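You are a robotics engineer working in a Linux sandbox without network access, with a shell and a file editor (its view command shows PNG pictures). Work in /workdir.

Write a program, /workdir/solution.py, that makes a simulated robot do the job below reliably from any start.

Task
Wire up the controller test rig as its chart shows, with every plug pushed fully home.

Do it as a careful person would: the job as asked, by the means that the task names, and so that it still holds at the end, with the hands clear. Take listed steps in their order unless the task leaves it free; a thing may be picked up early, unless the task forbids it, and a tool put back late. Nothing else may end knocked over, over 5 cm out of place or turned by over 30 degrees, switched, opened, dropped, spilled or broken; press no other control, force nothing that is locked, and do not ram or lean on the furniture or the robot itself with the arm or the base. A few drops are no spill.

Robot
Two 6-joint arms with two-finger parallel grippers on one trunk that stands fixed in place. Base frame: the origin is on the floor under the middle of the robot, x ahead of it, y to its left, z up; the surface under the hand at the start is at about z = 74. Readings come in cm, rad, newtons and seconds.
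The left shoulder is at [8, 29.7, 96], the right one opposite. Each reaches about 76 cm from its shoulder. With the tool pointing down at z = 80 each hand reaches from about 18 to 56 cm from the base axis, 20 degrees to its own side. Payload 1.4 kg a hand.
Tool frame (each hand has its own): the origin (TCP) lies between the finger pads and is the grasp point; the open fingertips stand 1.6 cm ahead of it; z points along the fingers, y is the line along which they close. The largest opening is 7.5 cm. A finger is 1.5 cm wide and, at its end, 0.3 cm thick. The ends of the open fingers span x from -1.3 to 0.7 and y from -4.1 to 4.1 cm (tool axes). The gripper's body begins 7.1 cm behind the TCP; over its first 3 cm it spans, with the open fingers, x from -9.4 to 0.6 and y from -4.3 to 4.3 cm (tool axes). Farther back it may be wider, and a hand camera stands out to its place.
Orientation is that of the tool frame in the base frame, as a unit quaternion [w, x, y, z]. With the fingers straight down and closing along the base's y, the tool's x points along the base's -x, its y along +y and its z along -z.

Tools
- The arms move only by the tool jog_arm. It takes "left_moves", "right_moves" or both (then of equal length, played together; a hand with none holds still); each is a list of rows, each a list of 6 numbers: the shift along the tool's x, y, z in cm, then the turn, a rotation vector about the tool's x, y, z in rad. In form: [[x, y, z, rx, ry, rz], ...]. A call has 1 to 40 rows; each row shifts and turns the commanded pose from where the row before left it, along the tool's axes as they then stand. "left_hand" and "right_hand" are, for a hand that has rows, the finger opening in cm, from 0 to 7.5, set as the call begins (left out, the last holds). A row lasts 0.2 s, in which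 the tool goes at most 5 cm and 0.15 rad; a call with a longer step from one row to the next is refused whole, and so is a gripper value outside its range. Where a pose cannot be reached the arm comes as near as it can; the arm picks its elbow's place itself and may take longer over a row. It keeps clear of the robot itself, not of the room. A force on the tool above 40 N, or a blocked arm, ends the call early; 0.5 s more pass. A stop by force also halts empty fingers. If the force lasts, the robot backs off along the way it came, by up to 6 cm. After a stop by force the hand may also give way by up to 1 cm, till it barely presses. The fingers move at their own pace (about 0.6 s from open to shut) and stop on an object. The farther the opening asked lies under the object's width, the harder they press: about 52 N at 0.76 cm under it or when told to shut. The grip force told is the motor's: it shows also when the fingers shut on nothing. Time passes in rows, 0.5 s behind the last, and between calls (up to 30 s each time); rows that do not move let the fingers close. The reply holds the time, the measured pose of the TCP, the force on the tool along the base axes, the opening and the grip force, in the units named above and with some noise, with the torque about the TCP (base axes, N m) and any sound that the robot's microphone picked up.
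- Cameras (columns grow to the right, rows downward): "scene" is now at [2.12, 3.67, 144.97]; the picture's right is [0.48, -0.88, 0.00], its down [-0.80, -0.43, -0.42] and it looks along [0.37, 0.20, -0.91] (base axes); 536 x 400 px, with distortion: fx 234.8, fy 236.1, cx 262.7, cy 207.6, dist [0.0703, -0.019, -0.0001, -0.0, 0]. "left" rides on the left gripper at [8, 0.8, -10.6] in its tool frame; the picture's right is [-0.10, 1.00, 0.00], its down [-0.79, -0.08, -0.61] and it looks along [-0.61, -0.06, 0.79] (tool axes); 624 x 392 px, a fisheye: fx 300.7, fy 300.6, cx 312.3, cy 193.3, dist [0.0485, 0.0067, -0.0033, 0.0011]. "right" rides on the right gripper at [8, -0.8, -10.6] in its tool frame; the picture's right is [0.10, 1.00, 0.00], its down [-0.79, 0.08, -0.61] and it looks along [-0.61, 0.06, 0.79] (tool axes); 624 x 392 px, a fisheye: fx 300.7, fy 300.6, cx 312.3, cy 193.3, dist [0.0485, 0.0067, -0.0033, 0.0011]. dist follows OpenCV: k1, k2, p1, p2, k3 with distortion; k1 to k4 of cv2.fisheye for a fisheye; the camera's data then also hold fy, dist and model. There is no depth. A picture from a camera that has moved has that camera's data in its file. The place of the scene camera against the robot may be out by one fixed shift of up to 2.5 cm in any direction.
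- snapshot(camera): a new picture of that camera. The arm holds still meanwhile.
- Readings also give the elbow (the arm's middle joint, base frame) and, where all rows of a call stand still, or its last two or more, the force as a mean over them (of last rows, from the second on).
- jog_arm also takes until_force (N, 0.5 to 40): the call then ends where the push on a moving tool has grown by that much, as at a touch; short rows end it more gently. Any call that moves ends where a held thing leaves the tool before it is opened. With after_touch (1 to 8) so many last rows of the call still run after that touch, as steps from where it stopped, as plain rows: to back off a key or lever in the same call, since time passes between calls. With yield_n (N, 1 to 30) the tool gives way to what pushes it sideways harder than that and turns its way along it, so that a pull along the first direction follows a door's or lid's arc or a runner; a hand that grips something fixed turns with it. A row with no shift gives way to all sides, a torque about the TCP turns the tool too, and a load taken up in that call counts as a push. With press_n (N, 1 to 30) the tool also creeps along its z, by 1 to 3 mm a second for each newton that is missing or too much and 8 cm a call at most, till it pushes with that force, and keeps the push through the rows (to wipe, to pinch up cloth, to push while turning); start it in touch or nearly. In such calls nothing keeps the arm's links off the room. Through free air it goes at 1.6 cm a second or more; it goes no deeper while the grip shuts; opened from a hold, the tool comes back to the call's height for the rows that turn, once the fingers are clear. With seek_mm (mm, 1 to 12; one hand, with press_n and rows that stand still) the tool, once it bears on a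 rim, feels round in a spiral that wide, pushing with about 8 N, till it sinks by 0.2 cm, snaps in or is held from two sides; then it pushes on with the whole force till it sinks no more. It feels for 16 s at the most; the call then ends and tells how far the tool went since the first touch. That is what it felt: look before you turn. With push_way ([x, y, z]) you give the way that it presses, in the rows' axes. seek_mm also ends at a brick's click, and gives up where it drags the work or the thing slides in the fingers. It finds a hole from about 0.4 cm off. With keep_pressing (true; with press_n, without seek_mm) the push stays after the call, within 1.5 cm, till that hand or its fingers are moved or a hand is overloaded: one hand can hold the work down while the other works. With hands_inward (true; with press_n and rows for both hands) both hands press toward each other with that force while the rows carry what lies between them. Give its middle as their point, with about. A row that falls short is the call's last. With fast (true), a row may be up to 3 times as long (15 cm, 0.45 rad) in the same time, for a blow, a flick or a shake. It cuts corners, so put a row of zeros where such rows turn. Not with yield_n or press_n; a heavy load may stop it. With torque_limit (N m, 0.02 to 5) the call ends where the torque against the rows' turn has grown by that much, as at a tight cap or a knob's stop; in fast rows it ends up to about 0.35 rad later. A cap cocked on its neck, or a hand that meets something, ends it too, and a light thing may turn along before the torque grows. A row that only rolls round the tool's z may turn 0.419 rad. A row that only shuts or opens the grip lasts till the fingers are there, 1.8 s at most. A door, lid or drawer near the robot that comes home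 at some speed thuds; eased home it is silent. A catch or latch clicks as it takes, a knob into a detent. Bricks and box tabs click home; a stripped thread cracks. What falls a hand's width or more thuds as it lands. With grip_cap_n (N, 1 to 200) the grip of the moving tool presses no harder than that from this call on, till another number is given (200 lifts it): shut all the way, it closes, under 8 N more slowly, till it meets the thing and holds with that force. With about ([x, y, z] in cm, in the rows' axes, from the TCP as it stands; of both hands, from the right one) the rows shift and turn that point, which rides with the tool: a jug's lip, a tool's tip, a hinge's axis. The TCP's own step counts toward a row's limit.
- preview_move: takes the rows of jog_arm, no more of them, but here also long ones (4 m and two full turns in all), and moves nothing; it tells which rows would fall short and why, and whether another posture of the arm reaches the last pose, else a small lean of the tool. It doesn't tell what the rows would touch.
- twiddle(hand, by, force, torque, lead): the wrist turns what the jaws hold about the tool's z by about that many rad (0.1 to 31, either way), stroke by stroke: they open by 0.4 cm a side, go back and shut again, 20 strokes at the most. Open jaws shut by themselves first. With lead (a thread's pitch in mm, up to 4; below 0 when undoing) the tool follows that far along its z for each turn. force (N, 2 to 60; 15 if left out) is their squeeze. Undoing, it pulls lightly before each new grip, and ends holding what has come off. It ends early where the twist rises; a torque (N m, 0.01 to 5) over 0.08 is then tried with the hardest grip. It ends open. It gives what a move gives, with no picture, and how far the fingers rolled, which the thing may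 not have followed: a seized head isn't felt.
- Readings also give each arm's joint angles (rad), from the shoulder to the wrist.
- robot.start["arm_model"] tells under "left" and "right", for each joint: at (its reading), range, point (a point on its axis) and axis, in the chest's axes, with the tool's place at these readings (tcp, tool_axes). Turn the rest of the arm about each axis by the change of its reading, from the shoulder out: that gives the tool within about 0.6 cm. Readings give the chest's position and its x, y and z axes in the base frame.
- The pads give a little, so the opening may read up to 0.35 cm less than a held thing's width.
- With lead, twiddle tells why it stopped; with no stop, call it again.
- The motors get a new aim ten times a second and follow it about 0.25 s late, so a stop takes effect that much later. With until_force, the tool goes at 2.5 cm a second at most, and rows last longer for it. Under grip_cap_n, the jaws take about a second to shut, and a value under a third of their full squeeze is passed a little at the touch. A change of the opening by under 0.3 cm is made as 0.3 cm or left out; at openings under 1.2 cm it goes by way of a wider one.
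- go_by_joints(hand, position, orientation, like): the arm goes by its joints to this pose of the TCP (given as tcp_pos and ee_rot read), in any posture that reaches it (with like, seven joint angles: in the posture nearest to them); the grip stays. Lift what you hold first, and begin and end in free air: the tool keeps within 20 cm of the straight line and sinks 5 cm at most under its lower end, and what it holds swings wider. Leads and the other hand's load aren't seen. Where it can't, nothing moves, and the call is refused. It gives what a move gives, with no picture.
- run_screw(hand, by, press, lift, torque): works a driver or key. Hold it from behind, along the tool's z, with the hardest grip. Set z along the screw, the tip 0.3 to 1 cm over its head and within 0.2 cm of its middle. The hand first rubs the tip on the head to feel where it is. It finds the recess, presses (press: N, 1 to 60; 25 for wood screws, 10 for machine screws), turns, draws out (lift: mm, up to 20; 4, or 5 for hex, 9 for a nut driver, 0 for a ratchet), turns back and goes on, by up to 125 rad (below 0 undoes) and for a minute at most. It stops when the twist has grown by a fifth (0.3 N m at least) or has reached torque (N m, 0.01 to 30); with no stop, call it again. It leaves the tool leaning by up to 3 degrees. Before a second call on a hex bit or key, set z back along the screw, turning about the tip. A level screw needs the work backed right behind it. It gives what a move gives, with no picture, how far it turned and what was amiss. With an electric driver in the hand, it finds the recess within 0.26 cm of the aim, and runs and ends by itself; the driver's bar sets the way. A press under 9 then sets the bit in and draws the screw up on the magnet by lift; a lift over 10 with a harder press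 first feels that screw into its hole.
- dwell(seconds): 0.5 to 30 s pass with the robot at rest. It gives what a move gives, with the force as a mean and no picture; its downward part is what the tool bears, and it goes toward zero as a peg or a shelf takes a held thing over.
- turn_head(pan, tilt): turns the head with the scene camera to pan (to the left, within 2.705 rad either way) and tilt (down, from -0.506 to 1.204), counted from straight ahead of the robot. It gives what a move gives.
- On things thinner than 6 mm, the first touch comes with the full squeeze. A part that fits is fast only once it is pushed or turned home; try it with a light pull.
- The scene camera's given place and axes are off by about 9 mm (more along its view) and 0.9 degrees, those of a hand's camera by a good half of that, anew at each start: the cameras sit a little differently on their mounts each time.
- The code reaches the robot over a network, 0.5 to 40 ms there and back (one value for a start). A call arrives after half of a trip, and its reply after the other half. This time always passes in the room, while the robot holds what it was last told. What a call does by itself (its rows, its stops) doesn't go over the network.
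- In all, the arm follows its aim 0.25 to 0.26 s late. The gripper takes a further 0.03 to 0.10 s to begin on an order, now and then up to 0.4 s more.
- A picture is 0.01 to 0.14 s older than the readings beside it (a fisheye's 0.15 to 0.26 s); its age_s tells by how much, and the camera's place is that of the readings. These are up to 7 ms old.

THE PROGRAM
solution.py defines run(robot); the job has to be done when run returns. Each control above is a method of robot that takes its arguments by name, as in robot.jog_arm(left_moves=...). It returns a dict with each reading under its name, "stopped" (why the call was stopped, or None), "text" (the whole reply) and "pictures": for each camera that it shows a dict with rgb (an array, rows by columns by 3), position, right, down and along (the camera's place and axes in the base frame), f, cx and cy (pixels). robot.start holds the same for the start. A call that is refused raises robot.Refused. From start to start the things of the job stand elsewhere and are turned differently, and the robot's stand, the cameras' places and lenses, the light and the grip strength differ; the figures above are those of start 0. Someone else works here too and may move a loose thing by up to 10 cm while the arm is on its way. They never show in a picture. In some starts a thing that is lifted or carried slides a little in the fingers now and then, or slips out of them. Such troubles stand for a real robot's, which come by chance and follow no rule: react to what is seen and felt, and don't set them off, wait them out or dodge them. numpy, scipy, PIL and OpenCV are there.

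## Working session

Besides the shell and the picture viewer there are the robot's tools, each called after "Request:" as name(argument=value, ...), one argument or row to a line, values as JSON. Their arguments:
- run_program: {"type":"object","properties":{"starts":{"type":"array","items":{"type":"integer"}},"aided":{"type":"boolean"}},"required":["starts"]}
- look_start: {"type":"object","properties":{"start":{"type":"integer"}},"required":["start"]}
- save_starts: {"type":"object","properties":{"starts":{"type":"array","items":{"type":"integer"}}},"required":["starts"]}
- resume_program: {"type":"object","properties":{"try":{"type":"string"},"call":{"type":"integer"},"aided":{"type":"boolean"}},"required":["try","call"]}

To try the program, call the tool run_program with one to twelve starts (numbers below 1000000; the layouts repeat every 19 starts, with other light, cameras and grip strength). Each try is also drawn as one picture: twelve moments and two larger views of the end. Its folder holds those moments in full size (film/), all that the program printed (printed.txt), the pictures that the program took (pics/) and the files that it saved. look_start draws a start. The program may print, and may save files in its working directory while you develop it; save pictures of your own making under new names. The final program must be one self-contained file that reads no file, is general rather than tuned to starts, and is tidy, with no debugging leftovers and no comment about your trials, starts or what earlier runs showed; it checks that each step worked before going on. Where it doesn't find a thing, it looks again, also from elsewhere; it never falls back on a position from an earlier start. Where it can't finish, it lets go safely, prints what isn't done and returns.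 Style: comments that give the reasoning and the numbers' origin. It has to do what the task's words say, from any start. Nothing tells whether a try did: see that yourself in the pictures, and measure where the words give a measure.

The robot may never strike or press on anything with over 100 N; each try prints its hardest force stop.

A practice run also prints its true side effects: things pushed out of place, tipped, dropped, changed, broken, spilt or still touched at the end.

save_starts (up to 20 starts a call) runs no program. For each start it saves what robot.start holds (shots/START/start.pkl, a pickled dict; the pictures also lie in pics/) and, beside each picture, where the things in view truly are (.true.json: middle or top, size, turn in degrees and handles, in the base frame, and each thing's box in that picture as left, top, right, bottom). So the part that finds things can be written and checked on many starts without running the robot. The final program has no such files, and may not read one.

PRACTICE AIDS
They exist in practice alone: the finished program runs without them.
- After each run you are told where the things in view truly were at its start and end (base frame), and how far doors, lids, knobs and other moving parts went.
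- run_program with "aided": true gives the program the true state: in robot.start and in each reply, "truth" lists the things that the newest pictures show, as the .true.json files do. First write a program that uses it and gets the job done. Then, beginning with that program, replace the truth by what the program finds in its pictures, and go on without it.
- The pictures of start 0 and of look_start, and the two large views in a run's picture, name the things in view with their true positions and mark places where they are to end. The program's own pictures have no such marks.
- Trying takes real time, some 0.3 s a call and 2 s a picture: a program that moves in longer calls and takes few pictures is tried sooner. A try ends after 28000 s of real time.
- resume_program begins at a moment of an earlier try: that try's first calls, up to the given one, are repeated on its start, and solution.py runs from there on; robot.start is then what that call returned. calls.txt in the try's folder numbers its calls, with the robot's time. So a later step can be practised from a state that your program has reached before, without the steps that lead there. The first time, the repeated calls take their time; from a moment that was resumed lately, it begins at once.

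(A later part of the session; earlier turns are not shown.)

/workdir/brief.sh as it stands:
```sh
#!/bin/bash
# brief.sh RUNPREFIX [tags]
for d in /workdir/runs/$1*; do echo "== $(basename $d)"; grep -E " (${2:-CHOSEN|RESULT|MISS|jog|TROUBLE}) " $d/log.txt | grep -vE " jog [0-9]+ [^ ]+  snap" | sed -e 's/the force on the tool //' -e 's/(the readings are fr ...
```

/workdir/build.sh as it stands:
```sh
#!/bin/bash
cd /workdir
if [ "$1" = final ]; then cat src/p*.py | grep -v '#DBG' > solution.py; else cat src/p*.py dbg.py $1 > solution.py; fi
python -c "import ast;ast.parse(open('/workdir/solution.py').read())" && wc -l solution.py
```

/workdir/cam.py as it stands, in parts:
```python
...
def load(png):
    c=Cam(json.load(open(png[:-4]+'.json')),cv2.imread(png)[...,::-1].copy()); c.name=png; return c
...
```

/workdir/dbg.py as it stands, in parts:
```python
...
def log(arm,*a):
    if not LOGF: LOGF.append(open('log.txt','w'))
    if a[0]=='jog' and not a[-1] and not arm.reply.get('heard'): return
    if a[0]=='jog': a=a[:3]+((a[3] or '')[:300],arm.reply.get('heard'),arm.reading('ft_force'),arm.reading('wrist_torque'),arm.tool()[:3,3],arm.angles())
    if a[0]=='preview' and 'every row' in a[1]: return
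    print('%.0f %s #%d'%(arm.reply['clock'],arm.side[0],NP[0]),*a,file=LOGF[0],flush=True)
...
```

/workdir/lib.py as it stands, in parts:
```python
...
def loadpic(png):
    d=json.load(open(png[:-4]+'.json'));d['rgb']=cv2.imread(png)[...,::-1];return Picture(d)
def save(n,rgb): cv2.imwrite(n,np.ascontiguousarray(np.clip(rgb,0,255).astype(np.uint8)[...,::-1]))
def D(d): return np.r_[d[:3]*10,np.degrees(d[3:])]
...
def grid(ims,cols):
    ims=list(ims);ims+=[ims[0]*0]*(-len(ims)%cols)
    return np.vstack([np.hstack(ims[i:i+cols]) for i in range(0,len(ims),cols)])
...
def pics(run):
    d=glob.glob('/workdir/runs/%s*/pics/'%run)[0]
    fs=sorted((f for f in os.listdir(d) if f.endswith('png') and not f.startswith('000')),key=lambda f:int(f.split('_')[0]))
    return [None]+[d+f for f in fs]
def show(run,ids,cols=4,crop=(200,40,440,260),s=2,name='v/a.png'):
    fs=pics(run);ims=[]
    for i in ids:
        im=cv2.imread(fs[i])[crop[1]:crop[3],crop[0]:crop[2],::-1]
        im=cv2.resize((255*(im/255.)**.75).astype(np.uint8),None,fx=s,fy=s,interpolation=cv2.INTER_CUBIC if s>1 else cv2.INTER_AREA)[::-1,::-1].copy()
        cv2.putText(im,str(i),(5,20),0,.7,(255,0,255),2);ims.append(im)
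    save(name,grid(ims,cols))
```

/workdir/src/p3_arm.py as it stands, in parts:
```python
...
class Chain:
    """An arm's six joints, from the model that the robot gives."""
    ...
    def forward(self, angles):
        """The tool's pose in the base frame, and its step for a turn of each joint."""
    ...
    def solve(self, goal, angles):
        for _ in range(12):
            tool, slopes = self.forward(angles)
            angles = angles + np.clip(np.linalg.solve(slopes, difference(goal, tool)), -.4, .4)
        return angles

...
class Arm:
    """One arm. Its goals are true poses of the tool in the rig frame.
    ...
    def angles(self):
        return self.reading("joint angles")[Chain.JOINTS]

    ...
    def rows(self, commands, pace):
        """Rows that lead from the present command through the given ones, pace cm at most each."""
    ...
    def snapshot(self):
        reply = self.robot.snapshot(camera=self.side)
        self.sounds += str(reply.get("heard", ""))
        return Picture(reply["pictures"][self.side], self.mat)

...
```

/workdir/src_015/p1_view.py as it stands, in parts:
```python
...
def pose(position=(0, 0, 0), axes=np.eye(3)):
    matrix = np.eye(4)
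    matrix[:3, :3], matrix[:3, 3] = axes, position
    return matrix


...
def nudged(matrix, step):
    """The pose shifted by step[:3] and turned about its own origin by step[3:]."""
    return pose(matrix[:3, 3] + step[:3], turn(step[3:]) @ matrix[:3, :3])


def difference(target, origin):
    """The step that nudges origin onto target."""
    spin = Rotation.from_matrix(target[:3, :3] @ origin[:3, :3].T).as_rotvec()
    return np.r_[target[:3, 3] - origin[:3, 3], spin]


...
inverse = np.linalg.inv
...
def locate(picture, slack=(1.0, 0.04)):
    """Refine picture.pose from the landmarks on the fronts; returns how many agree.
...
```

```bash
cd /workdir; W=130 ./brief.sh 017_start0 | head -70
```

```text
== 017_start0
28 r #8 CHOSEN video IN cost 5.3 room 3.00 False shed 0.0 40 1.9 False 
97 r #28 RESULT IN snap 22 [-0.16  0.03  0.02] [-0.2 -0.3 -3.5]
105 l #30 CHOSEN video VIDEO cost 5.4 room 3.00 False shed 0.0 40 1.9 False 
171 l #49 RESULT VIDEO snap 19 [-0.09  0.06  0.01] [-3.7 -0.7  0.2]
179 l #51 CHOSEN barrel POWER cost 5.3 room 3.00 False shed 0.0 40 1.9 False 
249 l #70 RESULT POWER snap 19 [0.05 0.05 0.03] [-3.9  0.9 -0.6]
257 l #72 CHOSEN audio AUDIO cost 1.6 room 3.00 False shed 0.0 40 1.9 False 
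317 l #89 RESULT AUDIO snap 16 [-0.05  0.03  0.06] [-4.6 -0.7  1.5]
324 l #91 CHOSEN slim DATA cost 0.1 room 1.92 False shed 0.0 40 1.9 False 
378 l #106 RESULT DATA snap 12 [-0.09 -0.05  0.04] [-9.2  0.4  7.5]
385 l #108 CHOSEN audio HEADSET cost 0.0 room 3.00 False shed 0.0 40 1.9 False 
454 l #126 RESULT HEADSET  28 [-0.83  0.19 -0.36] [-0.6  0.2 -1.1]
491 l #136 RESULT HEADSET  28 [-0.82  0.17 -0.27] [-1.5  0.3  0.1]
529 l #146 RESULT HEADSET  28 [-0.84  0.18 -0.16] [-0.7  1.1 -0.6]
571 l #157 RESULT HEADSET  28 [-0.81  0.19 -0.46] [-3.   0.3 -2.1]
571 l #157 TROUBLE the plug did not go home in HEADSET
591 l #163 CHOSEN audio HEADSET cost 0.1 room 3.00 False shed 0.0 40 1.9 False 
620 l #171 TROUBLE the plug can't be made out in the fingers
632 l #175 CHOSEN audio HEADSET cost 5.1 room 3.00 False shed 0.0 40 1.9 False 
660 l #182 TROUBLE with this grip the hand would meet the rig
672 l #186 CHOSEN audio HEADSET cost 6.1 room 3.00 False shed 0.0 22 1.9 False [-8.5 23.8]
708 l #196 CHOSEN audio HEADSET cost 5.1 room 3.00 False shed 0.0 40 1.9 False 
735 l #201 jog 5 None stopped in row 5 (left hand): passed its limit at 40 N  None [-6.8 -3.1 18.2] [-0.23  0.06 -0.12] [-9.52 24.
739 l #204 TROUBLE with this grip the hand would meet the rig
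751 l #208 CHOSEN audio HEADSET cost 9.1 room 3.00 False shed 0.0 22 1.9 False [-8.5 23.8]
789 l #219 CHOSEN audio HEADSET cost 10.1 room 3.00 False shed 0.0 40 1.9 False 
817 l #226 TROUBLE with this grip the hand would meet the rig
829 l #230 CHOSEN audio HEADSET cost 13.1 room 3.00 False shed 0.0 22 1.9 False [-8.5 23.8]
865 l #240 CHOSEN audio HEADSET cost 15.1 room 3.00 False shed 0.0 40 1.9 False 
890 l #246 TROUBLE with this grip the hand would meet the rig
902 l #250 CHOSEN audio HEADSET cost 17.1 room 3.00 False shed 0.0 22 1.9 False [-8.5 23.8]
942 l #261 CHOSEN audio HEADSET cost 20.0 room 3.00 False shed 0.0 40 1.9 False 
968 l #267 TROUBLE the plug can't be made out in the fingers
980 l #271 CHOSEN audio HEADSET cost 21.2 room 3.00 False shed 0.0 22 1.9 False [-8.5 23.8]
1016 l #281 CHOSEN wide PAD 2 cost 23.3 room -0.63 True shed 3.6 22 1.9 False [-4.5   2.34]
1074 l #297 CHOSEN barrel 12 V cost 4.4 room 0.61 False shed 1.5 40 2.2 False 
1093 l #299 jog 14 None  pop [-6.1  2.3  2. ] [ 0.02 -0.03  0.06] [-4.42 -6.23 -0.15] [ 0.56  0.54  2.22 -0.36  1.7   0.31]
1156 l #319 RESULT 12 V snap 16 [0.02 0.02 0.05] [-5.2  2.6 -1.8]
1172 l #323 CHOSEN barrel POWER cost 0.0 room 2.11 False shed 0.0 40 1.9 False 
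1222 l #338 RESULT POWER snap 16 [-0.13  0.04  0.01] [-4.1  0.3  3. ]
1229 l #340 CHOSEN audio HEADSET cost 24.0 room 3.00 False shed 0.0 22 1.9 False [-8.5 23.8]
1265 l #350 CHOSEN audio HEADSET cost 25.0 room 3.00 False shed 0.0 40 1.9 False 
1292 l #357 TROUBLE with this grip the hand would meet the rig
1304 l #361 CHOSEN wide PAD 2 cost 26.5 room -0.83 True shed 3.6 22 1.9 False [-11.     2.66]
1354 l #374 CHOSEN wide PAD 2 cost 2.1 room 1.37 False shed 1.7 40 1.9 False 
1365 l #375 TROUBLE the plug is no longer where it was seen
1371 l #377 CHOSEN wide PAD 2 cost 7.2 room 1.27 False shed 1.7 40 1.9 False 
1382 l #378 TROUBLE the plug is no longer where it was seen
1388 l #380 CHOSEN wide PAD 2 cost 12.1 room 1.37 False shed 1.6 40 1.9 False 
1400 l #381 TROUBLE the plug is no longer where it was seen
1405 l #383 CHOSEN wide PAD 2 cost 13.6 room 1.07 False shed 1.7 22 1.9 False [-11.    3.1]
1446 l #394 CHOSEN wide PAD 2 cost 16.7 room 1.07 False shed 1.8 22 1.9 False [-11.    3.8]
1490 l #406 CHOSEN wide PAD 2 cost 15.0 room 2.27 False shed 0.0 40 1.9 False 
1550 l #422 RESULT PAD 2 snap 19 [-0.08  0.04  0.01] [-6.5 -1.8  7. ]
1557 l #424 CHOSEN audio HEADSET cost 24.1 room 3.00 False shed 0.0 22 1.9 False [-11.    23.59]
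```

```bash
cd /workdir && W=110 ./brief.sh "017_start[123]" | sed -e 's/ \[[-0-9. ]*\]$//' | cut -d' ' -f1-30
```

```text
== 017_start1
30 l #8 CHOSEN barrel 12 V cost 4.6 room 3.00 False shed 0.0 22 1.9 False
66 l #19 CHOSEN video VIDEO cost 0.0 room 3.00 False shed 0.0 40 1.9 False 
128 l #37 RESULT VIDEO snap 16 [-0.05 -0.01 -0.01]
136 l #39 CHOSEN audio HEADSET cost 0.0 room 2.37 False shed 0.0 40 1.9 False 
200 l #56 RESULT HEADSET snap 19 [ 0.19 -0.07  0.04]
207 l #58 CHOSEN slim DATA cost 0.5 room 3.00 False shed 0.0 40 1.9 False 
263 l #73 RESULT DATA snap 16 [ 0.02 -0.05  0.03]
270 l #75 CHOSEN barrel POWER cost 0.0 room 3.00 False shed 0.0 40 1.9 False 
334 l #92 RESULT POWER snap 19 [0.01 0.02 0.02]
342 l #94 CHOSEN audio AUDIO cost 0.1 room 1.37 False shed 0.0 40 1.9 False 
400 l #110 RESULT AUDIO snap 19 [-0.   -0.    0.02]
407 l #112 CHOSEN wide PAD 2 cost 4.5 room 3.00 False shed 0.0 22 1.3 False
455 r #124 CHOSEN video IN cost 6.3 room 3.00 False shed 0.0 40 1.9 False 
514 r #142 RESULT IN snap 16 [-0.13  0.    0.03]
522 l #144 CHOSEN wide PAD 2 cost 7.5 room 2.37 False shed 0.0 22 1.3 False
561 l #156 CHOSEN wide PAD 2 cost 14.0 room 3.00 True shed 0.0 40 1.9 False 
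625 l #174 RESULT PAD 2 snap 19 [-0.06 -0.02  0.  ]
632 l #176 CHOSEN barrel 12 V cost 19.4 room 0.31 True shed 0.0 22 1.3 False
673 l #188 CHOSEN barrel 12 V cost 0.0 room 3.00 False shed 0.0 40 1.9 False 
739 l #207 RESULT 12 V snap 19 [-0.02  0.    0.06]
== 017_start2
28 l #8 CHOSEN audio AUDIO cost 9.3 room 3.00 False shed 0.0 22 1.9 False
64 l #18 CHOSEN audio HEADSET cost 4.7 room 3.00 False shed 0.0 40 1.9 False 
124 l #34 RESULT HEADSET snap 19 [ 0.14 -0.08  0.02]
133 r #36 CHOSEN video IN cost 9.7 room 3.00 False shed 0.0 40 1.9 False 
190 r #52 RESULT IN snap 19 [-0.02 -0.    0.02]
199 l #54 CHOSEN video VIDEO cost 9.5 room 3.00 False shed 0.0 40 1.9 False 
271 l #74 RESULT VIDEO snap 19 [-0.32  0.05  0.05]
278 l #76 CHOSEN barrel POWER cost 5.4 room 3.00 False shed 0.0 40 1.9 False 
348 l #95 RESULT POWER snap 19 [-0.02  0.02  0.05]
356 l #97 CHOSEN slim DATA cost 5.9 room 3.00 False shed 0.0 22 1.9 False
394 l #108 CHOSEN audio AUDIO cost 1.5 room 1.87 False shed 0.0 40 1.9 False 
449 l #123 RESULT AUDIO snap 16 [-0.11 -0.03  0.04]
456 l #125 CHOSEN slim DATA cost 0.0 room 3.00 False shed 0.0 40 1.9 False 
514 l #141 RESULT DATA snap 16 [ 0.01 -0.02  0.04]
521 l #143 CHOSEN wide PAD 2 cost 2.0 room 3.00 False shed 2.5 40 1.9 False 
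590 l #161 RESULT PAD 2 snap 19 [-0.11  0.    0.01]
599 r #163 CHOSEN barrel 12 V cost 23.2 room 0.02 True shed 3.7 22 1.9 False
645 r #177 CHOSEN barrel 12 V cost 0.0 room 3.00 False shed 0.0 40 1.9 False 
700 r #194 RESULT 12 V snap 16 [-0.01 -0.02  0.03]
== 017_start3
28 l #8 CHOSEN audio HEADSET cost 1.2 room 3.00 False shed 0.0 40 1.9 False 
38 l #8 jog 9 2.6500000000000004 stopped in row 7 (left hand): the arm was blocked None [-0.2 -0.3 -2.4] [ 0.0
38 l #8 MISS [0. 0. 0. 0. 0. 0.] [-1.48  0.85  0.24  0.2   0.25  0.02] [-10.38  29.68   8.16] [-0.49 
38 l #8 TROUBLE the left arm did not get where it was sent
40 l #10 CHOSEN slim DATA cost 1.2 room 3.00 False shed 0.0 40 1.9 False 
92 l #24 RESULT DATA snap 12 [ 0.01 -0.03  0.02]
100 l #26 CHOSEN audio AUDIO cost 1.2 room 3.00 False shed 0.0 40 1.9 False 
160 l #42 RESULT AUDIO snap 16 [ 0.05 -0.03  0.03]
171 r #44 CHOSEN video IN cost 1.2 room 3.00 False shed 0.0 40 1.9 False 
193 r #50 TROUBLE with this grip the hand would meet the rig
207 l #54 CHOSEN video VIDEO cost 4.6 room 0.77 False shed 2.4 40 2.2 False 
291 l #77 RESULT VIDEO snap 19 [-0.07  0.03  0.  ]
302 r #79 CHOSEN barrel 12 V cost 0.0 room 3.00 False shed 0.0 40 1.9 False 
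360 r #96 RESULT 12 V snap 19 [-0.01  0.01  0.04]
369 l #98 CHOSEN barrel POWER cost 0.0 room 3.00 False shed 0.0 40 1.9 False 
433 l #117 RESULT POWER snap 19 [-0.03  0.03  0.02]
441 l #119 CHOSEN wide PAD 2 cost 4.4 room 3.00 False shed 0.0 22 1.3 False
477 l #129 CHOSEN audio HEADSET cost 5.0 room 3.00 False shed 0.0 40 1.9 False 
530 l #143 RESULT HEADSET snap 16 [-0.01 -0.03  0.05]
541 r #145 CHOSEN video IN cost 5.0 room 3.00 False shed 0.0 40 1.9 False 
611 r #166 RESULT IN snap 19 [-0.07  0.01  0.02]
621 l #168 CHOSEN wide PAD 2 cost 7.5 room 3.00 False shed 0.0 22 1.3 False
656 l #179 CHOSEN wide PAD 2 cost 0.0 room 3.00 False shed 0.0 40 1.9 False 
712 l #194 RESULT PAD 2 snap 16 [ 0.02 -0.02 -0.02]
```

```bash
cd /workdir && awk '($1>=385 && $1<=432) || ($1>=591 && $1<=661)' runs/017_start0/log.txt | cut -c1-150 | grep -v snag; grep mount runs/017*/log.txt; python -c "
from lib import *
show('017_start0',[109,111,113,114,115,117,119,126,169,170,171,182],4,(230,70,400,240),3)"
```

```text
385 l #108 SURVEY 0 [13, 15] audio(-11.4,26.0,+48) barrel(-4.6,-3.3,+19) wide(-7.4,0.3,-8)
385 l #108 order HEADSET:0.00 PAD 2:0.00 12 V:0.03
385 l #108 CHOSEN audio HEADSET cost 0.0 room 3.00 False shed 0.0 40 1.9 False 
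396 l #109 confirm 4 0.9 [11.77  7.87  0.12  0.22 -0.21 -1.69]
396 l #109 refit 4 0.9 [ 0.02  0.01  0.14  1.17 -1.13  0.03]
400 l #110 refit 4 0.73 [-2.54  2.55  1.13  1.34 -1.33  0.77]
400 l #110 hover 1.7 [-0.01 -0.27 -0.07]
403 l #111 refit 4 0.7 [ 0.6  -0.53  0.46  0.37 -0.33 -0.42]
403 l #111 hover 0.8 [ 0.06 -0.06  0.07]
405 l #112 refit 0 0.59 [-1.82  1.68 -1.55  0.22 -0.28  0.62]
405 l #112 down [-0.06  0.02  0.54] [-9.6 -7.  24.2]
407 l #112 gap 0.94 1.05
407 l #113 watch 4 0.46 sh [-10.6   27.09  -2.47] rot [ 1.82 -3.31 47.62] c [-1.85  0.07 -0.12]
407 l #113 held [-1.85  0.07 -0.12]
409 l #114 watch 4 0.49 sh [-9.57 26.76 -0.63] rot [-3.49  8.92 46.88] c [-1.47  0.05  0.03]
412 l #115 watch 0 0.53 sh [-4.27 23.55 -0.18] rot [-0.08 -0.36  1.23] c [-1.47  0.04  0.05]
416 l #116 watch 0 0.49 sh [-2.51 23.63  0.1 ] rot [ 0.13  0.02 -0.41] c [-1.47  0.04  0.03]
419 l #117 watch 8 0.51 sh [-1.72 23.23 -0.79] rot [2.56 0.14 2.34] c [-1.47  0.04  0.04]
423 l #118 watch 8 0.51 sh [-1.83 23.44  0.01] rot [-0.04 -0.52 -0.24] c [-1.47  0.04  0.02]
427 l #119 watch 8 0.39 sh [-1.15 23.81  0.09] rot [0.1  1.26 0.13] c [-1.47  0.05  0.04]
430 l #120 watch 7 0.44 sh [-0.84 23.7  -0.03] rot [ 0.89 -1.46  0.05] c [-1.47  0.04  0.04]
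430 l #120 push 7  [0.66 0.2  0.01] trim [0. 0. 0.] [-8.2 -1.9  0.1] None
591 l #163 check HEADSET 0.0 [0. 0. 0.]
591 l #163 check AUDIO 0.98 [-0.03 -0.02  0.  ]
591 l #163 check DATA 0.83 [ 0.05 -0.04  0.  ]
591 l #163 check PAD 2 0.0 [0. 0. 0.]
591 l #163 check POWER 1.0 [-0.02  0.03  0.  ]
591 l #163 check 12 V 0.16 [-0.14  0.01 -0.  ]
591 l #163 check VIDEO 0.78 [0.01 0.04 0.  ]
591 l #163 check IN 0.78 [-0.03 -0.02 -0.  ]
591 l #163 SURVEY 1 [14, 15, 15, 16] audio(-6.4,24.5,+33) wide(-7.4,-0.7,-20) barrel(-4.6,-3.3,+19)
591 l #163 order HEADSET:0.01 PAD 2:0.01 12 V:0.07
591 l #163 CHOSEN audio HEADSET cost 0.1 room 3.00 False shed 0.0 40 1.9 False 
600 l #164 confirm 4 0.61 [21.35 10.24  0.08 -0.02  0.04 -0.86]
600 l #164 refit 4 0.59 [ 0.04 -0.04  0.09  0.08 -0.12 -0.04]
604 l #165 refit 0 0.59 [-1.36  2.31  0.65  0.46 -0.72 -2.65]
604 l #165 hover 1.7 [ 0.26 -0.31  0.  ]
607 l #166 refit 0 0.57 [ 0.28 -0.37  0.75  0.31 -0.66  3.67]
607 l #166 hover 1.7 [-0.12  0.39 -0.16]
611 l #167 refit 0 0.58 [-0.2   0.19 -0.79  0.16 -0.27  0.41]
611 l #167 hover 1.7 [ 0.14 -0.15  0.17]
614 l #168 refit 0 0.58 [-0.6   1.04  1.12 -0.08  0.11 -0.12]
614 l #168 hover 0.8 [-0.1  -0.04 -0.13]
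616 l #169 refit 0 0.55 [-0.72  0.91 -2.07  0.24 -0.09 -4.33]
616 l #169 down [-0.07 -0.21  0.68] [-12.4  -4.9  26.5]
618 l #169 gap 0.92 1.05
618 l #170 watch 0 0.41 sh [-4.3  25.63 -2.48] rot [ 0.63 -3.15 33.08] c [-1.88  0.01  0.09]
618 l #170 held [-1.88  0.01  0.09]
620 l #171 TROUBLE the plug can't be made out in the fingers
632 l #175 SURVEY 0 [15, 15] audio(-7.8,24.4,+35) barrel(-4.5,-3.3,+18) wide(-7.4,-0.6,-17)
632 l #175 order HEADSET:0.01 PAD 2:0.01 12 V:0.07
632 l #175 CHOSEN audio HEADSET cost 5.1 room 3.00 False shed 0.0 40 1.9 False 
643 l #176 confirm 4 0.73 [15.09  7.54  0.09  0.02 -0.06 -1.15]
643 l #176 refit 4 0.69 [ 0.04 -0.03  0.1   0.39 -0.59  0.27]
647 l #177 refit 0 0.63 [-1.63  2.67  1.5   0.47 -0.73  1.14]
647 l #177 hover 1.7 [ 0.08 -0.34  0.  ]
650 l #178 refit 0 0.64 [-0.15  0.22  0.    0.56 -0.79 -0.1 ]
650 l #178 hover 1.7 [ 0.06 -0.1   0.08]
654 l #179 refit 0 0.69 [-0.55  0.83  0.46  0.9  -1.26 -0.31]
654 l #179 hover 0.8 [-0.09 -0.01 -0.03]
655 l #180 refit 0 0.67 [-0.48  0.6  -2.12  0.3  -0.51  0.45]
655 l #180 down [-0.18  0.01  0.65] [-11.6  -6.7  26.4]
658 l #180 gap 0.94 1.05
658 l #181 watch 0 0.44 sh [-6.46 25.45 -2.48] rot [ 1.54 -3.79 35.67] c [-2.01  0.08  0.05]
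658 l #181 held [-2.01  0.08  0.05]
660 l #182 watch 0 0.4 sh [-6.42 25.36 -0.19] rot [ 2.27 -6.35 35.71] c [-2.01  0.15  0.12]
660 l #182 TROUBLE with this grip the hand would meet the rig
runs/017_start0/log.txt:13 l #3 mount 0.9932885906040269 [ 3.33  6.39  5.19  0.02  0.06 -0.07] [-47.57 -12.78 -77.64] [-3.12 -4.95 -7.65  5.35  2.86 -4.43] [167.25 154.02 141.18]
runs/017_start0/log.txt:24 r #6 mount 0.8926174496644296 [ 5.17  1.87  0.84  0.03  0.07 -0.11] [-48.66 -13.69 -77.5 ] [ 0.01  0.52  1.76  2.7  -0.52 -0.99] [169.86 170.88 156.43]
runs/017_start1/log.txt:13 l #3 mount 0.9793103448275862 [-1.5   3.08 -2.34 -0.06 -0.02  0.02] [-48.18 -19.81 -76.94] [ 1.75  6.9   0.75 -1.25 -0.29  3.51] [135.59 130.91 114.93]
runs/017_start1/log.txt:24 r #6 mount 0.9319727891156463 [-6.15  0.98  6.64 -0.29  0.    0.32] [-47.16 -18.87 -77.42] [ 0.73 -2.07  1.35  0.54 -1.03 -1.05] [140.88 131.8  115.16]
runs/017_start2/log.txt:13 l #3 mount 1.0 [ 0.76 -1.14 -3.19 -0.13  0.01  0.09] [-47.86 -13.75 -77.19] [-2.88 -0.52 -8.83  2.06  4.   -0.98] [121.67 115.17 103.64]
runs/017_start2/log.txt:24 r #6 mount 0.9463087248322147 [-3.79 -0.43 10.83 -0.06 -0.03  0.08] [-48.08 -12.95 -78.24] [ 2.07 -0.1   8.93  4.17 -3.77 -1.43] [149.17 146.01 133.98]
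runs/017_start3/log.txt:13 l #3 mount 0.9391891891891891 [ 6.44  8.23 -0.56 -0.16  0.01  0.2 ] [-48.77 -13.96 -77.51] [ 1.36  1.47  3.28  0.35 -1.74  0.45] [164.7  158.66 152.12]
runs/017_start3/log.txt:24 r #6 mount 0.912751677852349 [-3.38  3.1  10.4  -0.06  0.03 -0.02] [-47.39 -14.05 -78.19] [ 0.94  1.12  3.02  0.49 -1.44  0.27] [169.05 162.82 148.43]
```

View /workdir/v/a.png

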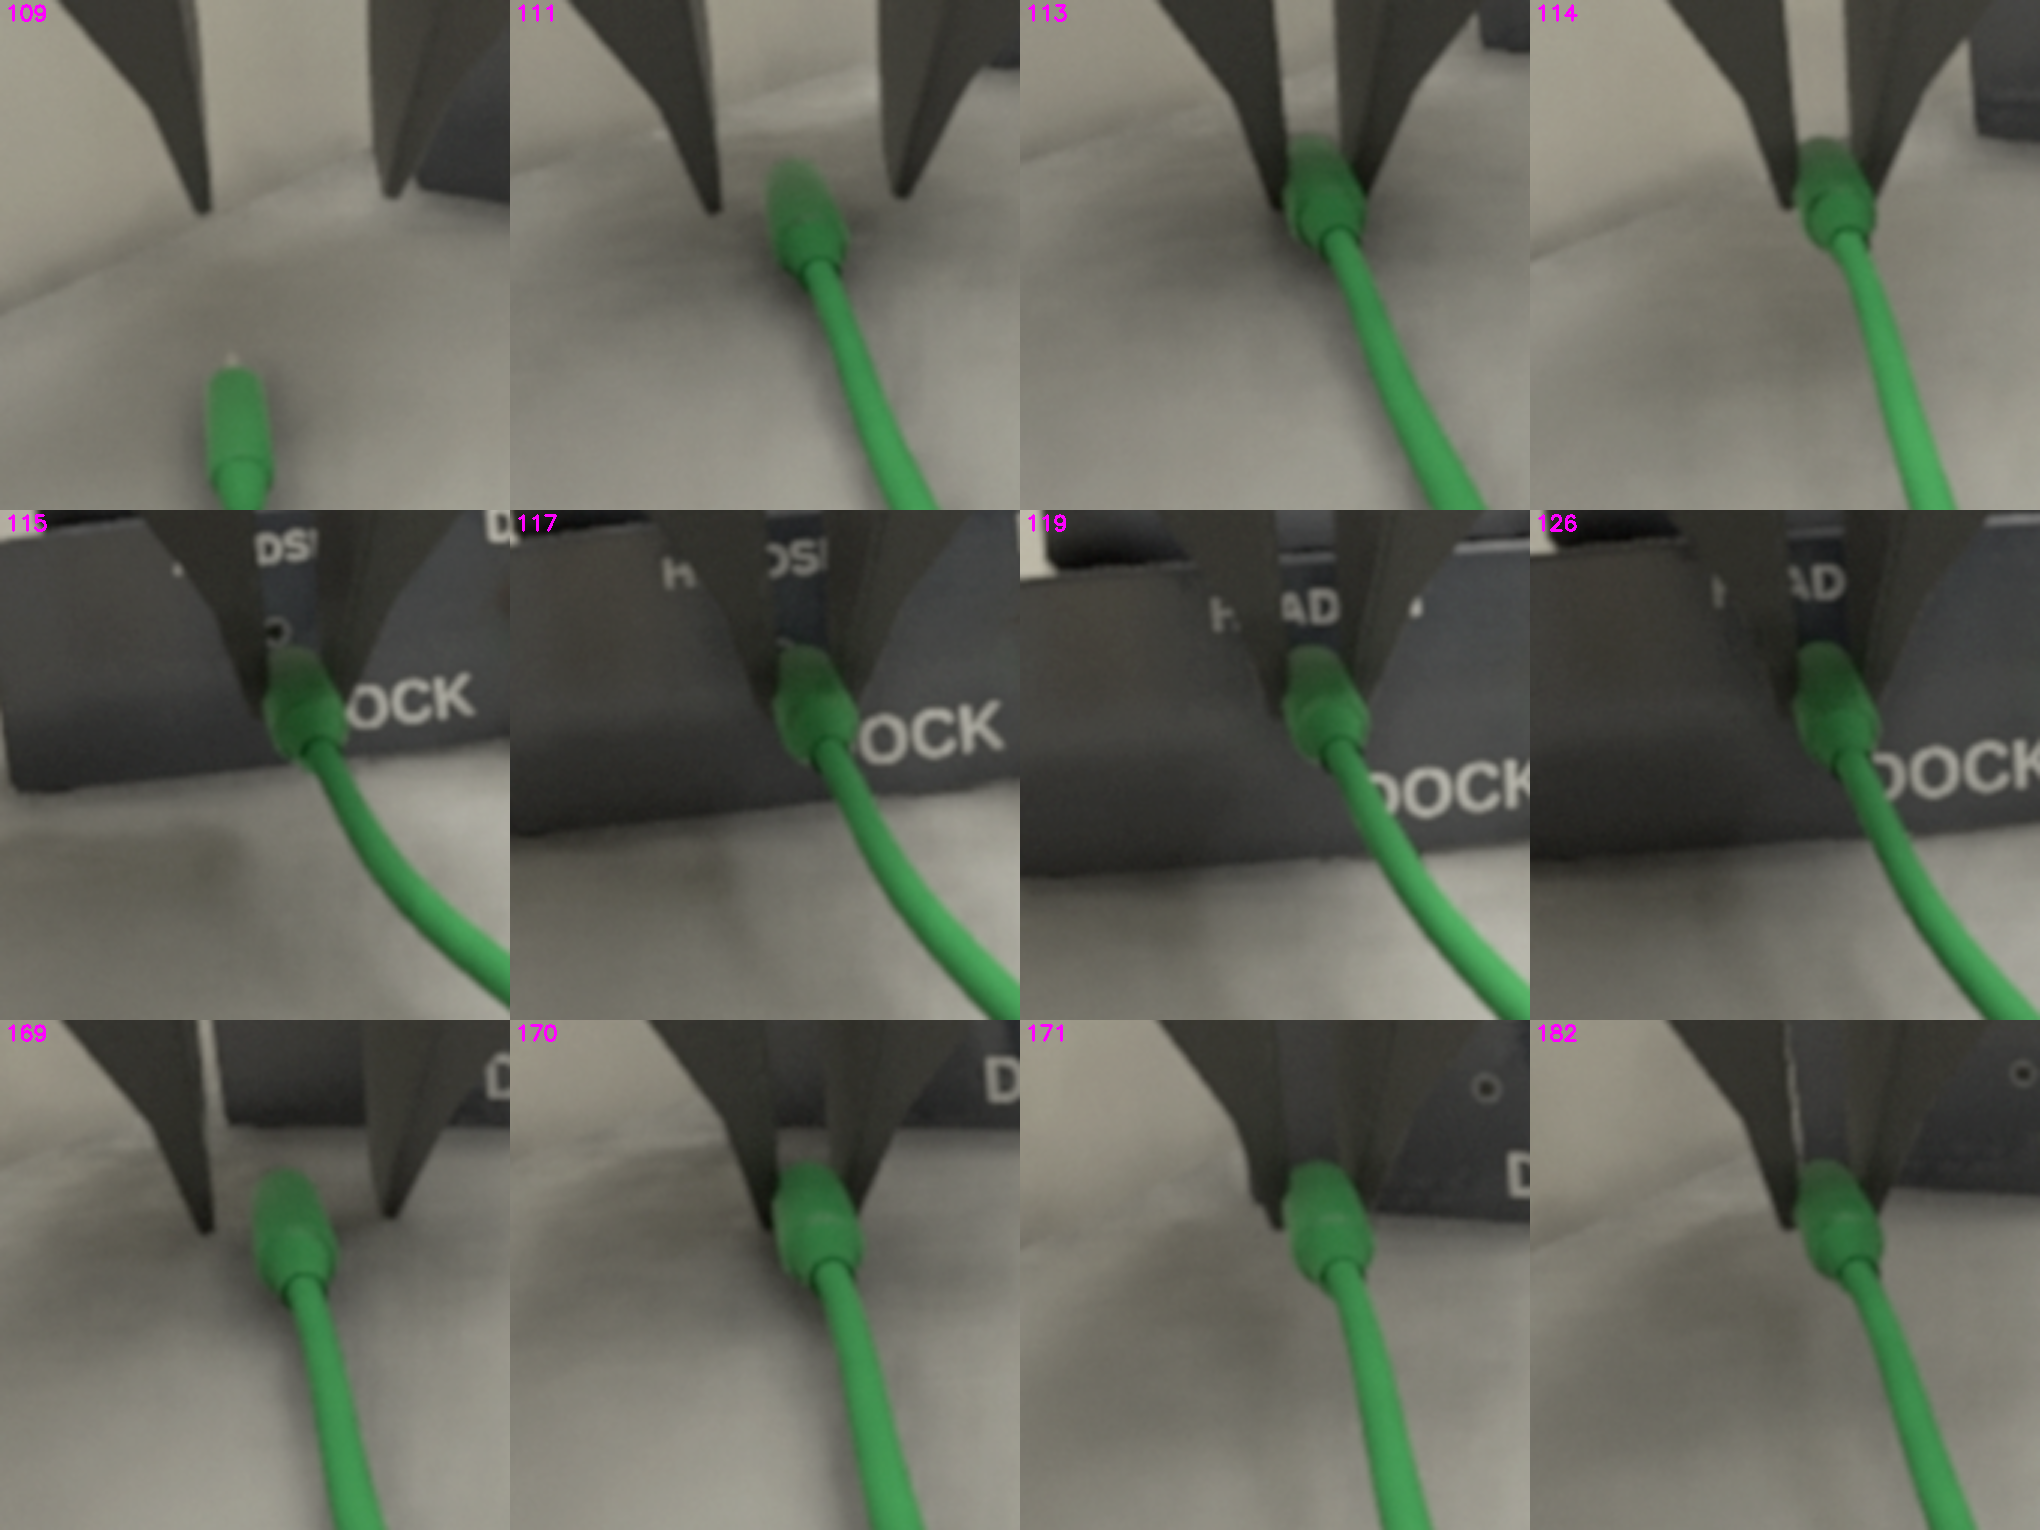

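```bash
cd /workdir && cat > t8.py <<'EOF'
from lib import *
import re
def replay(run):
    n=int(run.split('start')[1])%19
    S=pickle.load(open('shots/%d/start.pkl'%n,'rb'))
    fs=pics(run);L=[l for l in open(glob.glob('runs/%s/log.txt'%run)[0]) if ' mount ' in l]
    out={}
    for side,l in zip(('left','right'),L):
        v=[np.array(x.split(),float) for x in re.findall(r'\[([^\]]*)\]',l)];first=int(l.split('#')[1].split()[0])
        un=lambda d:np.r_[d[:3]/10,np.radians(d[3:])]
        p0=loadpic(glob.glob('runs/%s/pics/000_%s.png'%(run,side))[0])
        class R: start=S
        a=Arm(R,side);given=a.given_mount
        mount=nudged(given,un(v[0]));frame=pose(v[1]);err=un(v[2]);q=a.angles();rows=[]
        for i in range(first,len(fs)):
            if not fs[i].endswith(side+'.png'): continue
            p=loadpic(fs[i]);read=p.read@inverse(given)
            p.pose=nudged(frame@read,err)@mount;m=locate(p)
            q=a.chain.solve(read,np.array([0,.5,1.5,0.5,1.57,0]))
            if m>=5: err=difference(p.pose@inverse(mount),frame@read)
            rows.append((i,m,q,read,p.pose@inverse(mount)))
        out[side]=(a.chain,frame,mount,rows)
    return out
for run in sys.argv[1:]:
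    o=replay(run);pickle.dump({k:(v[1:]) for k,v in o.items()},open('v/%s.pkl'%run,'wb'))
EOF
(python t8.py 017_start0 017_start1 & python t8.py 017_start2 017_start3; wait)
cat > t9.py <<'EOF'
from lib import *
for run in ('017_start0','017_start1','017_start2','017_start3'):
  S=pickle.load(open('shots/%d/start.pkl'%int(run[-1]),'rb'));O=pickle.load(open('v/%s.pkl'%run,'rb'))
  for side in ('left','right'):
    c=Chain(S,side);frame,mount,rows=O[side];rows=[r for r in rows if r[1]>=8]
    Y=[];A={'const':[],'joint':[],'joint+c':[],'joint+c+tool':[],'+grav':[]}
    W=np.r_[1,1,1,20,20,20]
    for i,m,q,read,true in rows:
        J=c.forward(q)[1];Y.append(difference(true,frame@read)*W)
        R=read[:3,:3];T=np.block([[R,0*R],[0*R,R]])
        g=J.T@np.r_[0,0,-1,np.cross(R@[0,0,-10],[0,0,-1])]
        A['const'].append(np.eye(6));A['joint'].append(np.c_[J,np.eye(6)[:,:3]]);A['joint+c'].append(np.c_[J,np.eye(6)]);A['joint+c+tool'].append(np.c_[J,np.eye(6),T]);A['+grav'].append(np.c_[J,np.eye(6)[:,:3],J*g/20])
    Y=np.concatenate(Y);print(run,side,len(rows))
    for k,M in A.items():
        M=np.vstack([m*W[:,None] for m in M]);x=np.linalg.solve(M.T@M+1e-2*np.eye(M.shape[1]),M.T@Y);r=(Y-M@x).reshape(-1,6)/W
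        print('   %-13s'%k,D(r.std(0)),np.degrees(x[:6]) if k in('joint','+grav') else '',np.degrees(x[9:]) if k=='+grav' else '')
EOF
python t9.py
```

```text
017_start0 left 203
   const         [2.52 4.5  3.19 1.8  0.94 0.87]  
   joint         [1.49 0.82 0.85 0.18 0.46 0.24] [ 0.11  0.24  0.39  2.7   1.15 -5.97] 
   joint+c       [1.5  0.83 0.89 0.16 0.42 0.22]  
   joint+c+tool  [1.37 0.78 0.96 0.1  0.38 0.22]  
   +grav         [1.18 0.91 0.82 0.18 0.36 0.21] [ 0.06 -0.39 -0.23  2.84  1.07 -5.9 ] [0.   0.09 0.68 1.21 6.84 4.44]
017_start0 right 53
   const         [1.14 1.45 2.46 0.38 0.3  0.63]  
   joint         [1.32 0.54 0.82 0.1  0.41 0.3 ] [ 0.03  0.55 -0.22 -2.4  -0.62  1.78] 
   joint+c       [1.35 0.5  0.8  0.11 0.44 0.23]  
   joint+c+tool  [1.17 0.44 0.81 0.12 0.27 0.16]  
   +grav         [0.94 0.52 1.01 0.11 0.27 0.29] [ 1.01  2.57 -3.02 -2.25 -0.3   2.98] [  0.    -0.81   2.11   1.83  -1.89 -25.11]
017_start1 left 146
   const         [1.66 1.07 1.19 0.86 0.65 0.31]  
   joint         [1.46 1.02 1.31 0.35 0.43 0.22] [ 0.3  -0.07  0.11 -0.16  1.    3.77] 
   joint+c       [1.52 0.95 0.84 0.08 0.4  0.21]  
   joint+c+tool  [1.42 0.91 0.91 0.08 0.4  0.21]  
   +grav         [1.19 0.91 0.86 0.32 0.41 0.21] [ 0.35 -2.24  0.22  0.3   1.06  3.75] [ 0.    0.93 -0.08  1.29  3.45 15.01]
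017_start1 right 29
   const         [1.41 0.68 1.59 0.39 0.48 0.28]  
   joint         [1.11 0.71 0.55 0.15 0.42 0.29] [ 0.66  0.1  -0.15 -0.37  1.47  1.27] 
   joint+c       [1.12 0.66 0.55 0.15 0.43 0.25]  
   joint+c+tool  [1.02 0.58 0.53 0.11 0.43 0.24]  
   +grav         [1.2  0.8  0.74 0.13 0.27 0.26] [ 0.77 -1.65  0.06 -0.07  1.42  1.4 ] [  0.     1.18  -0.91   1.19   1.27 -13.12]
017_start2 left 125
   const         [3.44 8.14 3.96 2.12 0.66 0.24]  
   joint         [1.62 1.39 1.64 0.57 0.44 0.25] [-0.14 -1.06  1.56  3.61 -0.27 -1.12] 
   joint+c       [1.69 1.21 1.19 0.15 0.42 0.25]  
   joint+c+tool  [1.55 1.24 1.24 0.14 0.42 0.26]  
   +grav         [1.5  1.37 1.21 0.32 0.42 0.29] [-0.07 -3.05  1.49  3.99 -0.27 -0.8 ] [  0.     0.84  -0.06   1.34 -11.23  47.28]
017_start2 right 45
   const         [1.32 3.52 6.58 0.46 0.28 0.47]  
   joint         [1.93 1.99 1.13 0.24 0.29 0.55] [-0.33  1.03 -0.16 -6.17  0.79  1.29] 
   joint+c       [1.84 1.68 1.13 0.21 0.39 0.24]  
   joint+c+tool  [1.66 0.83 0.95 0.15 0.32 0.25]  
   +grav         [1.41 1.58 1.13 0.21 0.29 0.58] [ 0.47 -2.85  1.17 -6.26  1.17  1.95] [ 0.    1.14  0.76  0.19 -4.73  9.35]
017_start3 left 110
   const         [1.71 1.91 1.94 0.57 0.55 0.32]  
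   joint         [1.64 0.68 1.16 0.22 0.51 0.23] [ 0.45  0.03  0.5  -2.04  1.27  0.53] 
   joint+c       [1.59 0.66 1.01 0.22 0.44 0.23]  
   joint+c+tool  [1.42 0.58 0.94 0.12 0.41 0.26]  
   +grav         [1.29 0.82 1.01 0.17 0.42 0.27] [ 0.47 -1.47  0.   -1.68  1.25  0.58] [ 0.    0.64  0.47  0.85 -6.96 22.88]
017_start3 right 53
   const         [1.58 2.08 2.66 0.08 0.37 0.37]  
   joint         [1.72 1.26 0.82 0.16 0.38 0.5 ] [ 0.3   0.8   0.09 -2.38  0.65 -0.16] 
   joint+c       [1.76 1.14 0.93 0.15 0.44 0.32]  
   joint+c+tool  [1.56 0.68 0.75 0.13 0.41 0.28]  
   +grav         [1.56 1.04 0.77 0.18 0.32 0.51] [ 0.98 -2.    0.65 -2.23  0.99  0.47] [ 0.    0.66  0.82  1.16 -2.29 49.03]
```

```bash
cd /workdir && sed -n 1,9p runs/017_start3/log.txt | cut -c1-260; awk '($1>=171 && $1<=193)' runs/017_start3/log.txt | cut -c1-150; awk '($1>=1354 && $1<=1366)' runs/017_start0/log.txt | cut -c1-150; cat runs/017*/log.txt | awk '$4=="confirm"{print $5,$6,$7,$8,$9}' | tr -d '[' | awk '{printf "%s:%s(%.0f,%.0f) ",$1,$2,$3,$4}'; grep -n "stopped\|blocked" runs/017_start3/calls.txt | head -3 | cut -c1-200
```

```text
13 l #3 mount 0.9391891891891891 [ 6.44  8.23 -0.56 -0.16  0.01  0.2 ] [-48.77 -13.96 -77.51] [ 1.36  1.47  3.28  0.35 -1.74  0.45] [164.7  158.66 152.12]
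24 r #6 mount 0.912751677852349 [-3.38  3.1  10.4  -0.06  0.03 -0.02] [-47.39 -14.05 -78.19] [ 0.94  1.12  3.02  0.49 -1.44  0.27] [169.05 162.82 148.43]
28 l #8 SURVEY 0 [18, 19] audio(-5.2,21.5,+5) slim(-11.4,11.5,+14) audio(-6.0,30.7,+5) barrel(-4.8,-14.4,+2) barrel(-5.1,-5.2,+2) video(-11.9,-15.3,+33) wide(-9.0,2.8,+17) video(-7.1,-23.3,+29)
28 l #8 order AUDIO:1.12 HEADSET:0.12 DATA:0.12 PAD 2:0.12 12 V:1.00 POWER:1.12 IN:0.12 VIDEO:0.12
28 l #8 CHOSEN audio HEADSET cost 1.2 room 3.00 False shed 0.0 40 1.9 False 
38 l #8 jog 9 2.6500000000000004 stopped in row 7 (left hand): the arm was blocked; the commanded pose is now the measured one None [-0.2 -0.3 -2.4] [ 0.02 -0.09 -0.04] [-10.38  29.68   8.16] [-0.49  0.12  2.29  0.21  1.35 -0.31]
38 l #8 MISS [0. 0. 0. 0. 0. 0.] [-1.48  0.85  0.24  0.2   0.25  0.02] [-10.38  29.68   8.16] [-0.49  0.12  2.29  0.21  1.35 -0.31]
38 l #8 TROUBLE the left arm did not get where it was sent
40 l #10 SURVEY 0 [18, 20] barrel(-4.8,-14.4,+1) audio(-5.2,21.5,+5) slim(-11.4,11.6,+15) barrel(-5.1,-5.2,+2) audio(-6.0,30.7,+5) video(-11.9,-15.3,+33) wide(-9.0,2.8,+17) video(-7.1,-23.3,+30)
171 r #44 CHOSEN video IN cost 1.2 room 3.00 False shed 0.0 40 1.9 False 
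179 r #45 confirm 16 0.78 [ 0.84  1.63 -0.15 -0.48  0.59  2.54]
179 r #45 refit 16 1.0 [-0.5   0.84 -0.06 -1.84  3.03  2.86]
183 r #46 refit 15 0.96 [ 0.01 -0.02  0.   -0.12  0.   -0.04]
183 r #46 hover 1.7 [-0.03 -0.17  0.11]
187 r #47 refit 14 0.94 [-0.05  0.12  0.18  0.19 -0.5   0.11]
187 r #47 hover 0.8 [ 0.19 -0.02  0.24]
189 r #48 refit 12 0.89 [ 0.03 -0.1  -0.23 -0.01 -0.26  0.15]
189 r #48 down [-0.28 -0.03  0.05] [-4.  -3.2 10.5]
191 r #48 gap 1.97 2.07
191 r #49 watch 15 0.74 sh [ -7.1  -23.24  -2.52] rot [-0.84  2.37 33.08] c [-2.11  0.01 -0.65]
191 r #49 held [-2.11  0.01 -0.65]
193 r #50 watch 17 0.59 sh [ -7.1  -23.16   0.49] rot [  5.99 -21.1   32.76] c [-2.65 -0.01 -0.49]
193 r #50 TROUBLE with this grip the hand would meet the rig
1354 l #374 SURVEY 0 [13, 14] audio(-8.7,24.7,+37) wide(-10.7,1.7,-26)
1354 l #374 order HEADSET:0.00 PAD 2:0.00
1354 l #374 CHOSEN wide PAD 2 cost 2.1 room 1.37 False shed 1.7 40 1.9 False 
1365 l #375 confirm 0 0.0 [0.   0.   0.01 0.06 0.07 0.  ]
1365 l #375 refit 0 0.0 [0. 0. 0. 0. 0. 0.]
1365 l #375 TROUBLE the plug is no longer where it was seen
18:0.75(1,1) 17:0.73(-0,0) 18:1.0(1,0) 12:1.0(-1,0) 12:0.88(-1,0) 4:0.9(12,8) 4:0.61(21,10) 4:0.73(15,8) 0:1.0(7,6) 4:0.68(18,7) 0:1.0(8,6) 4:0.75(16,6) 0:1.0(8,8) 4:0.79(15,7) 0:1.0(8,8) 4:0.8(14,6) 0:0.99(8,10) 10:0.71(-0,-0) 13:1.0(1,-1) 15:1.0(1,0) 0:1.0(9,7) 0:0.63(18,8) 12:0.7(-1,-1) 0:0.0(0,0) 0:0.0(0,0) 0:0.0(0,0) 7:0.69(-1,0) 7:0.75(-1,-0) 14:0.58(-1,0) 4:1.0(8,8) 16:1.0(-0,0) 22:0.99(-1,0) 14:1.0(-0,0) 19:0.8(-0,-0) 17:1.0(0,0) 13:0.97(0,0) 8:0.76(-0,-0) 9:0.83(0,-1) 4:0.84(1,-1) 11:0.87(-0,-1) 13:1.0(0,-0) 10:1.0(0,0) 9:1.0(-0,0) 12:1.0(-1,0) 19:0.88(0,2) 19:0.89(-0,-0) 15:1.0(0,-1) 11:0.94(0,-0) 9:1.0(0,-0) 15:1.0(0,-0) 9:0.68(-1,0) 8:1.0(-0,0) 10:0.95(-0,0) 16:1.0(-1,0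) 10:1.0(0,0) 16:0.78(1,2) 15:0.83(0,0) 16:1.0(1,0) 18:1.0(1,-0) 6:0.9(-0,-1) 4:1.0(-0,-0) 7:0.86(0,-0) 7:0.89(-0,0) 11:1.0(-0,-1) 
```

```bash
cd /workdir && python -c "
from lib import *
a=[cv2.imread(pics('017_start3')[i])[::-1,::-1,::-1] for i in (9,45,48,50)]+[cv2.imread(pics('017_start0')[i])[::-1,::-1,::-1] for i in (109,375)]
save('v/a.png',grid(a,3))"
```

```text
(no output)
```

View /workdir/v/a.png

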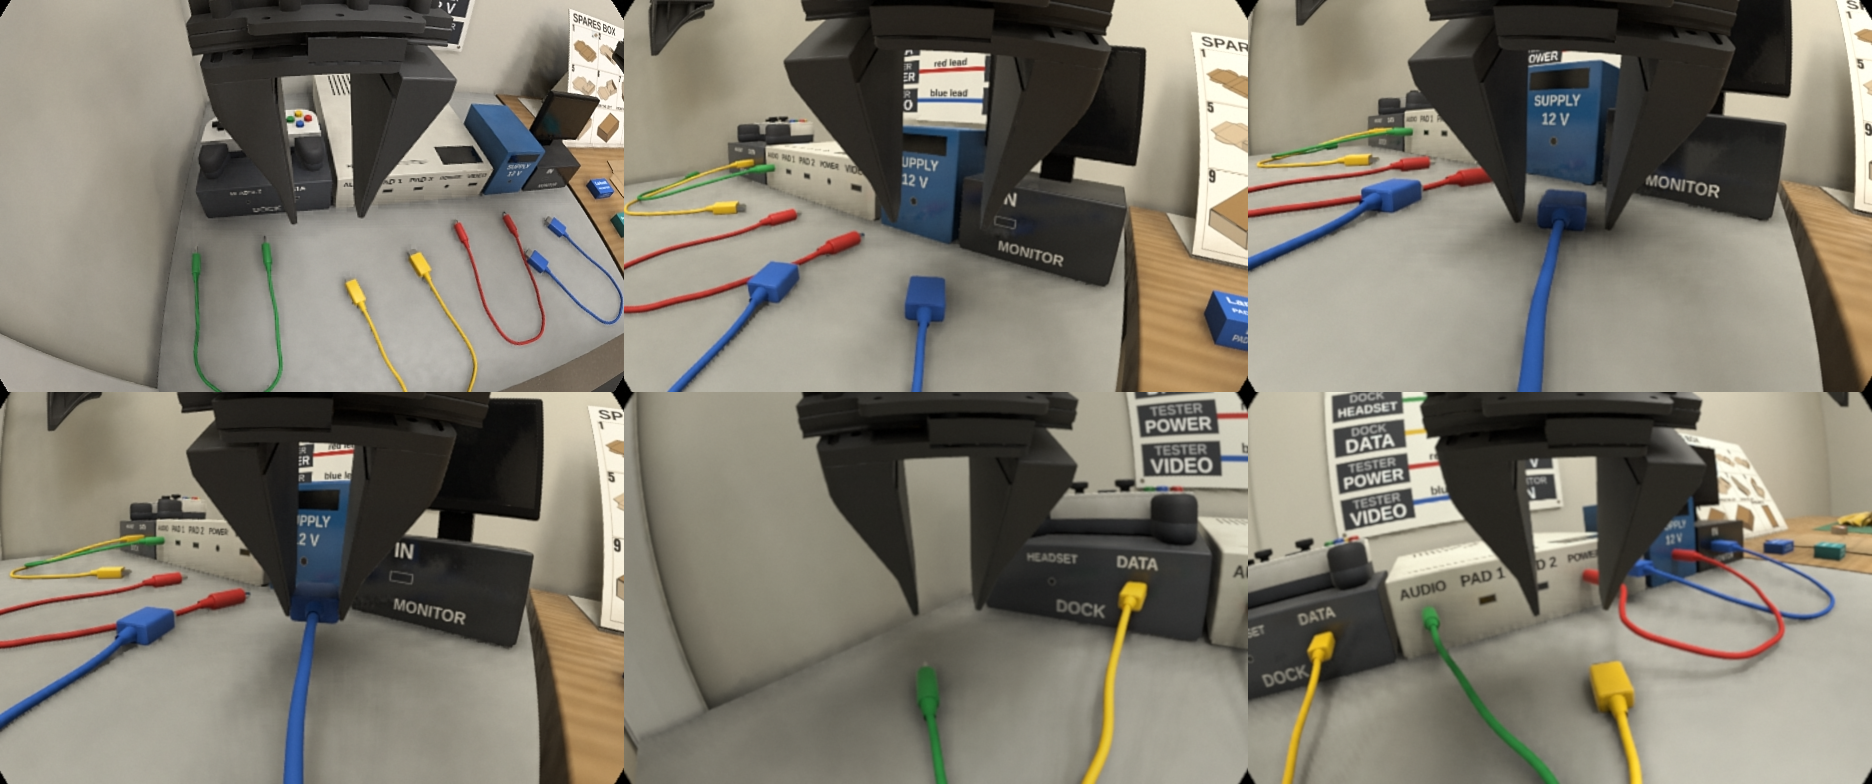

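```bash
cd /workdir && sed -n 14,26p runs/017_start3/calls.txt | cut -c1-160; cat > exp.py <<'EOF'
def run(robot):
    print(robot.start['text'][:600])
    robot.snapshot(camera='left')
    robot.turn_head(pan=1.1,tilt=1.1);robot.snapshot(camera='scene')
    robot.snapshot(camera='right')
EOF
./build.sh exp.py
```

```text
14 24.5 s jog_arm
15 24.5 s snapshot
16 26.1 s jog_arm
17 27.6 s jog_arm
18 30.0 s jog_arm
19 30.0 s snapshot
20 30.2 s snapshot
21 35.9 s jog_arm
22 35.9 s preview_move
23 38.0 s jog_arm
24 39.9 s jog_arm
25 42.2 s jog_arm
26 42.3 s snapshot
1460 solution.py
```

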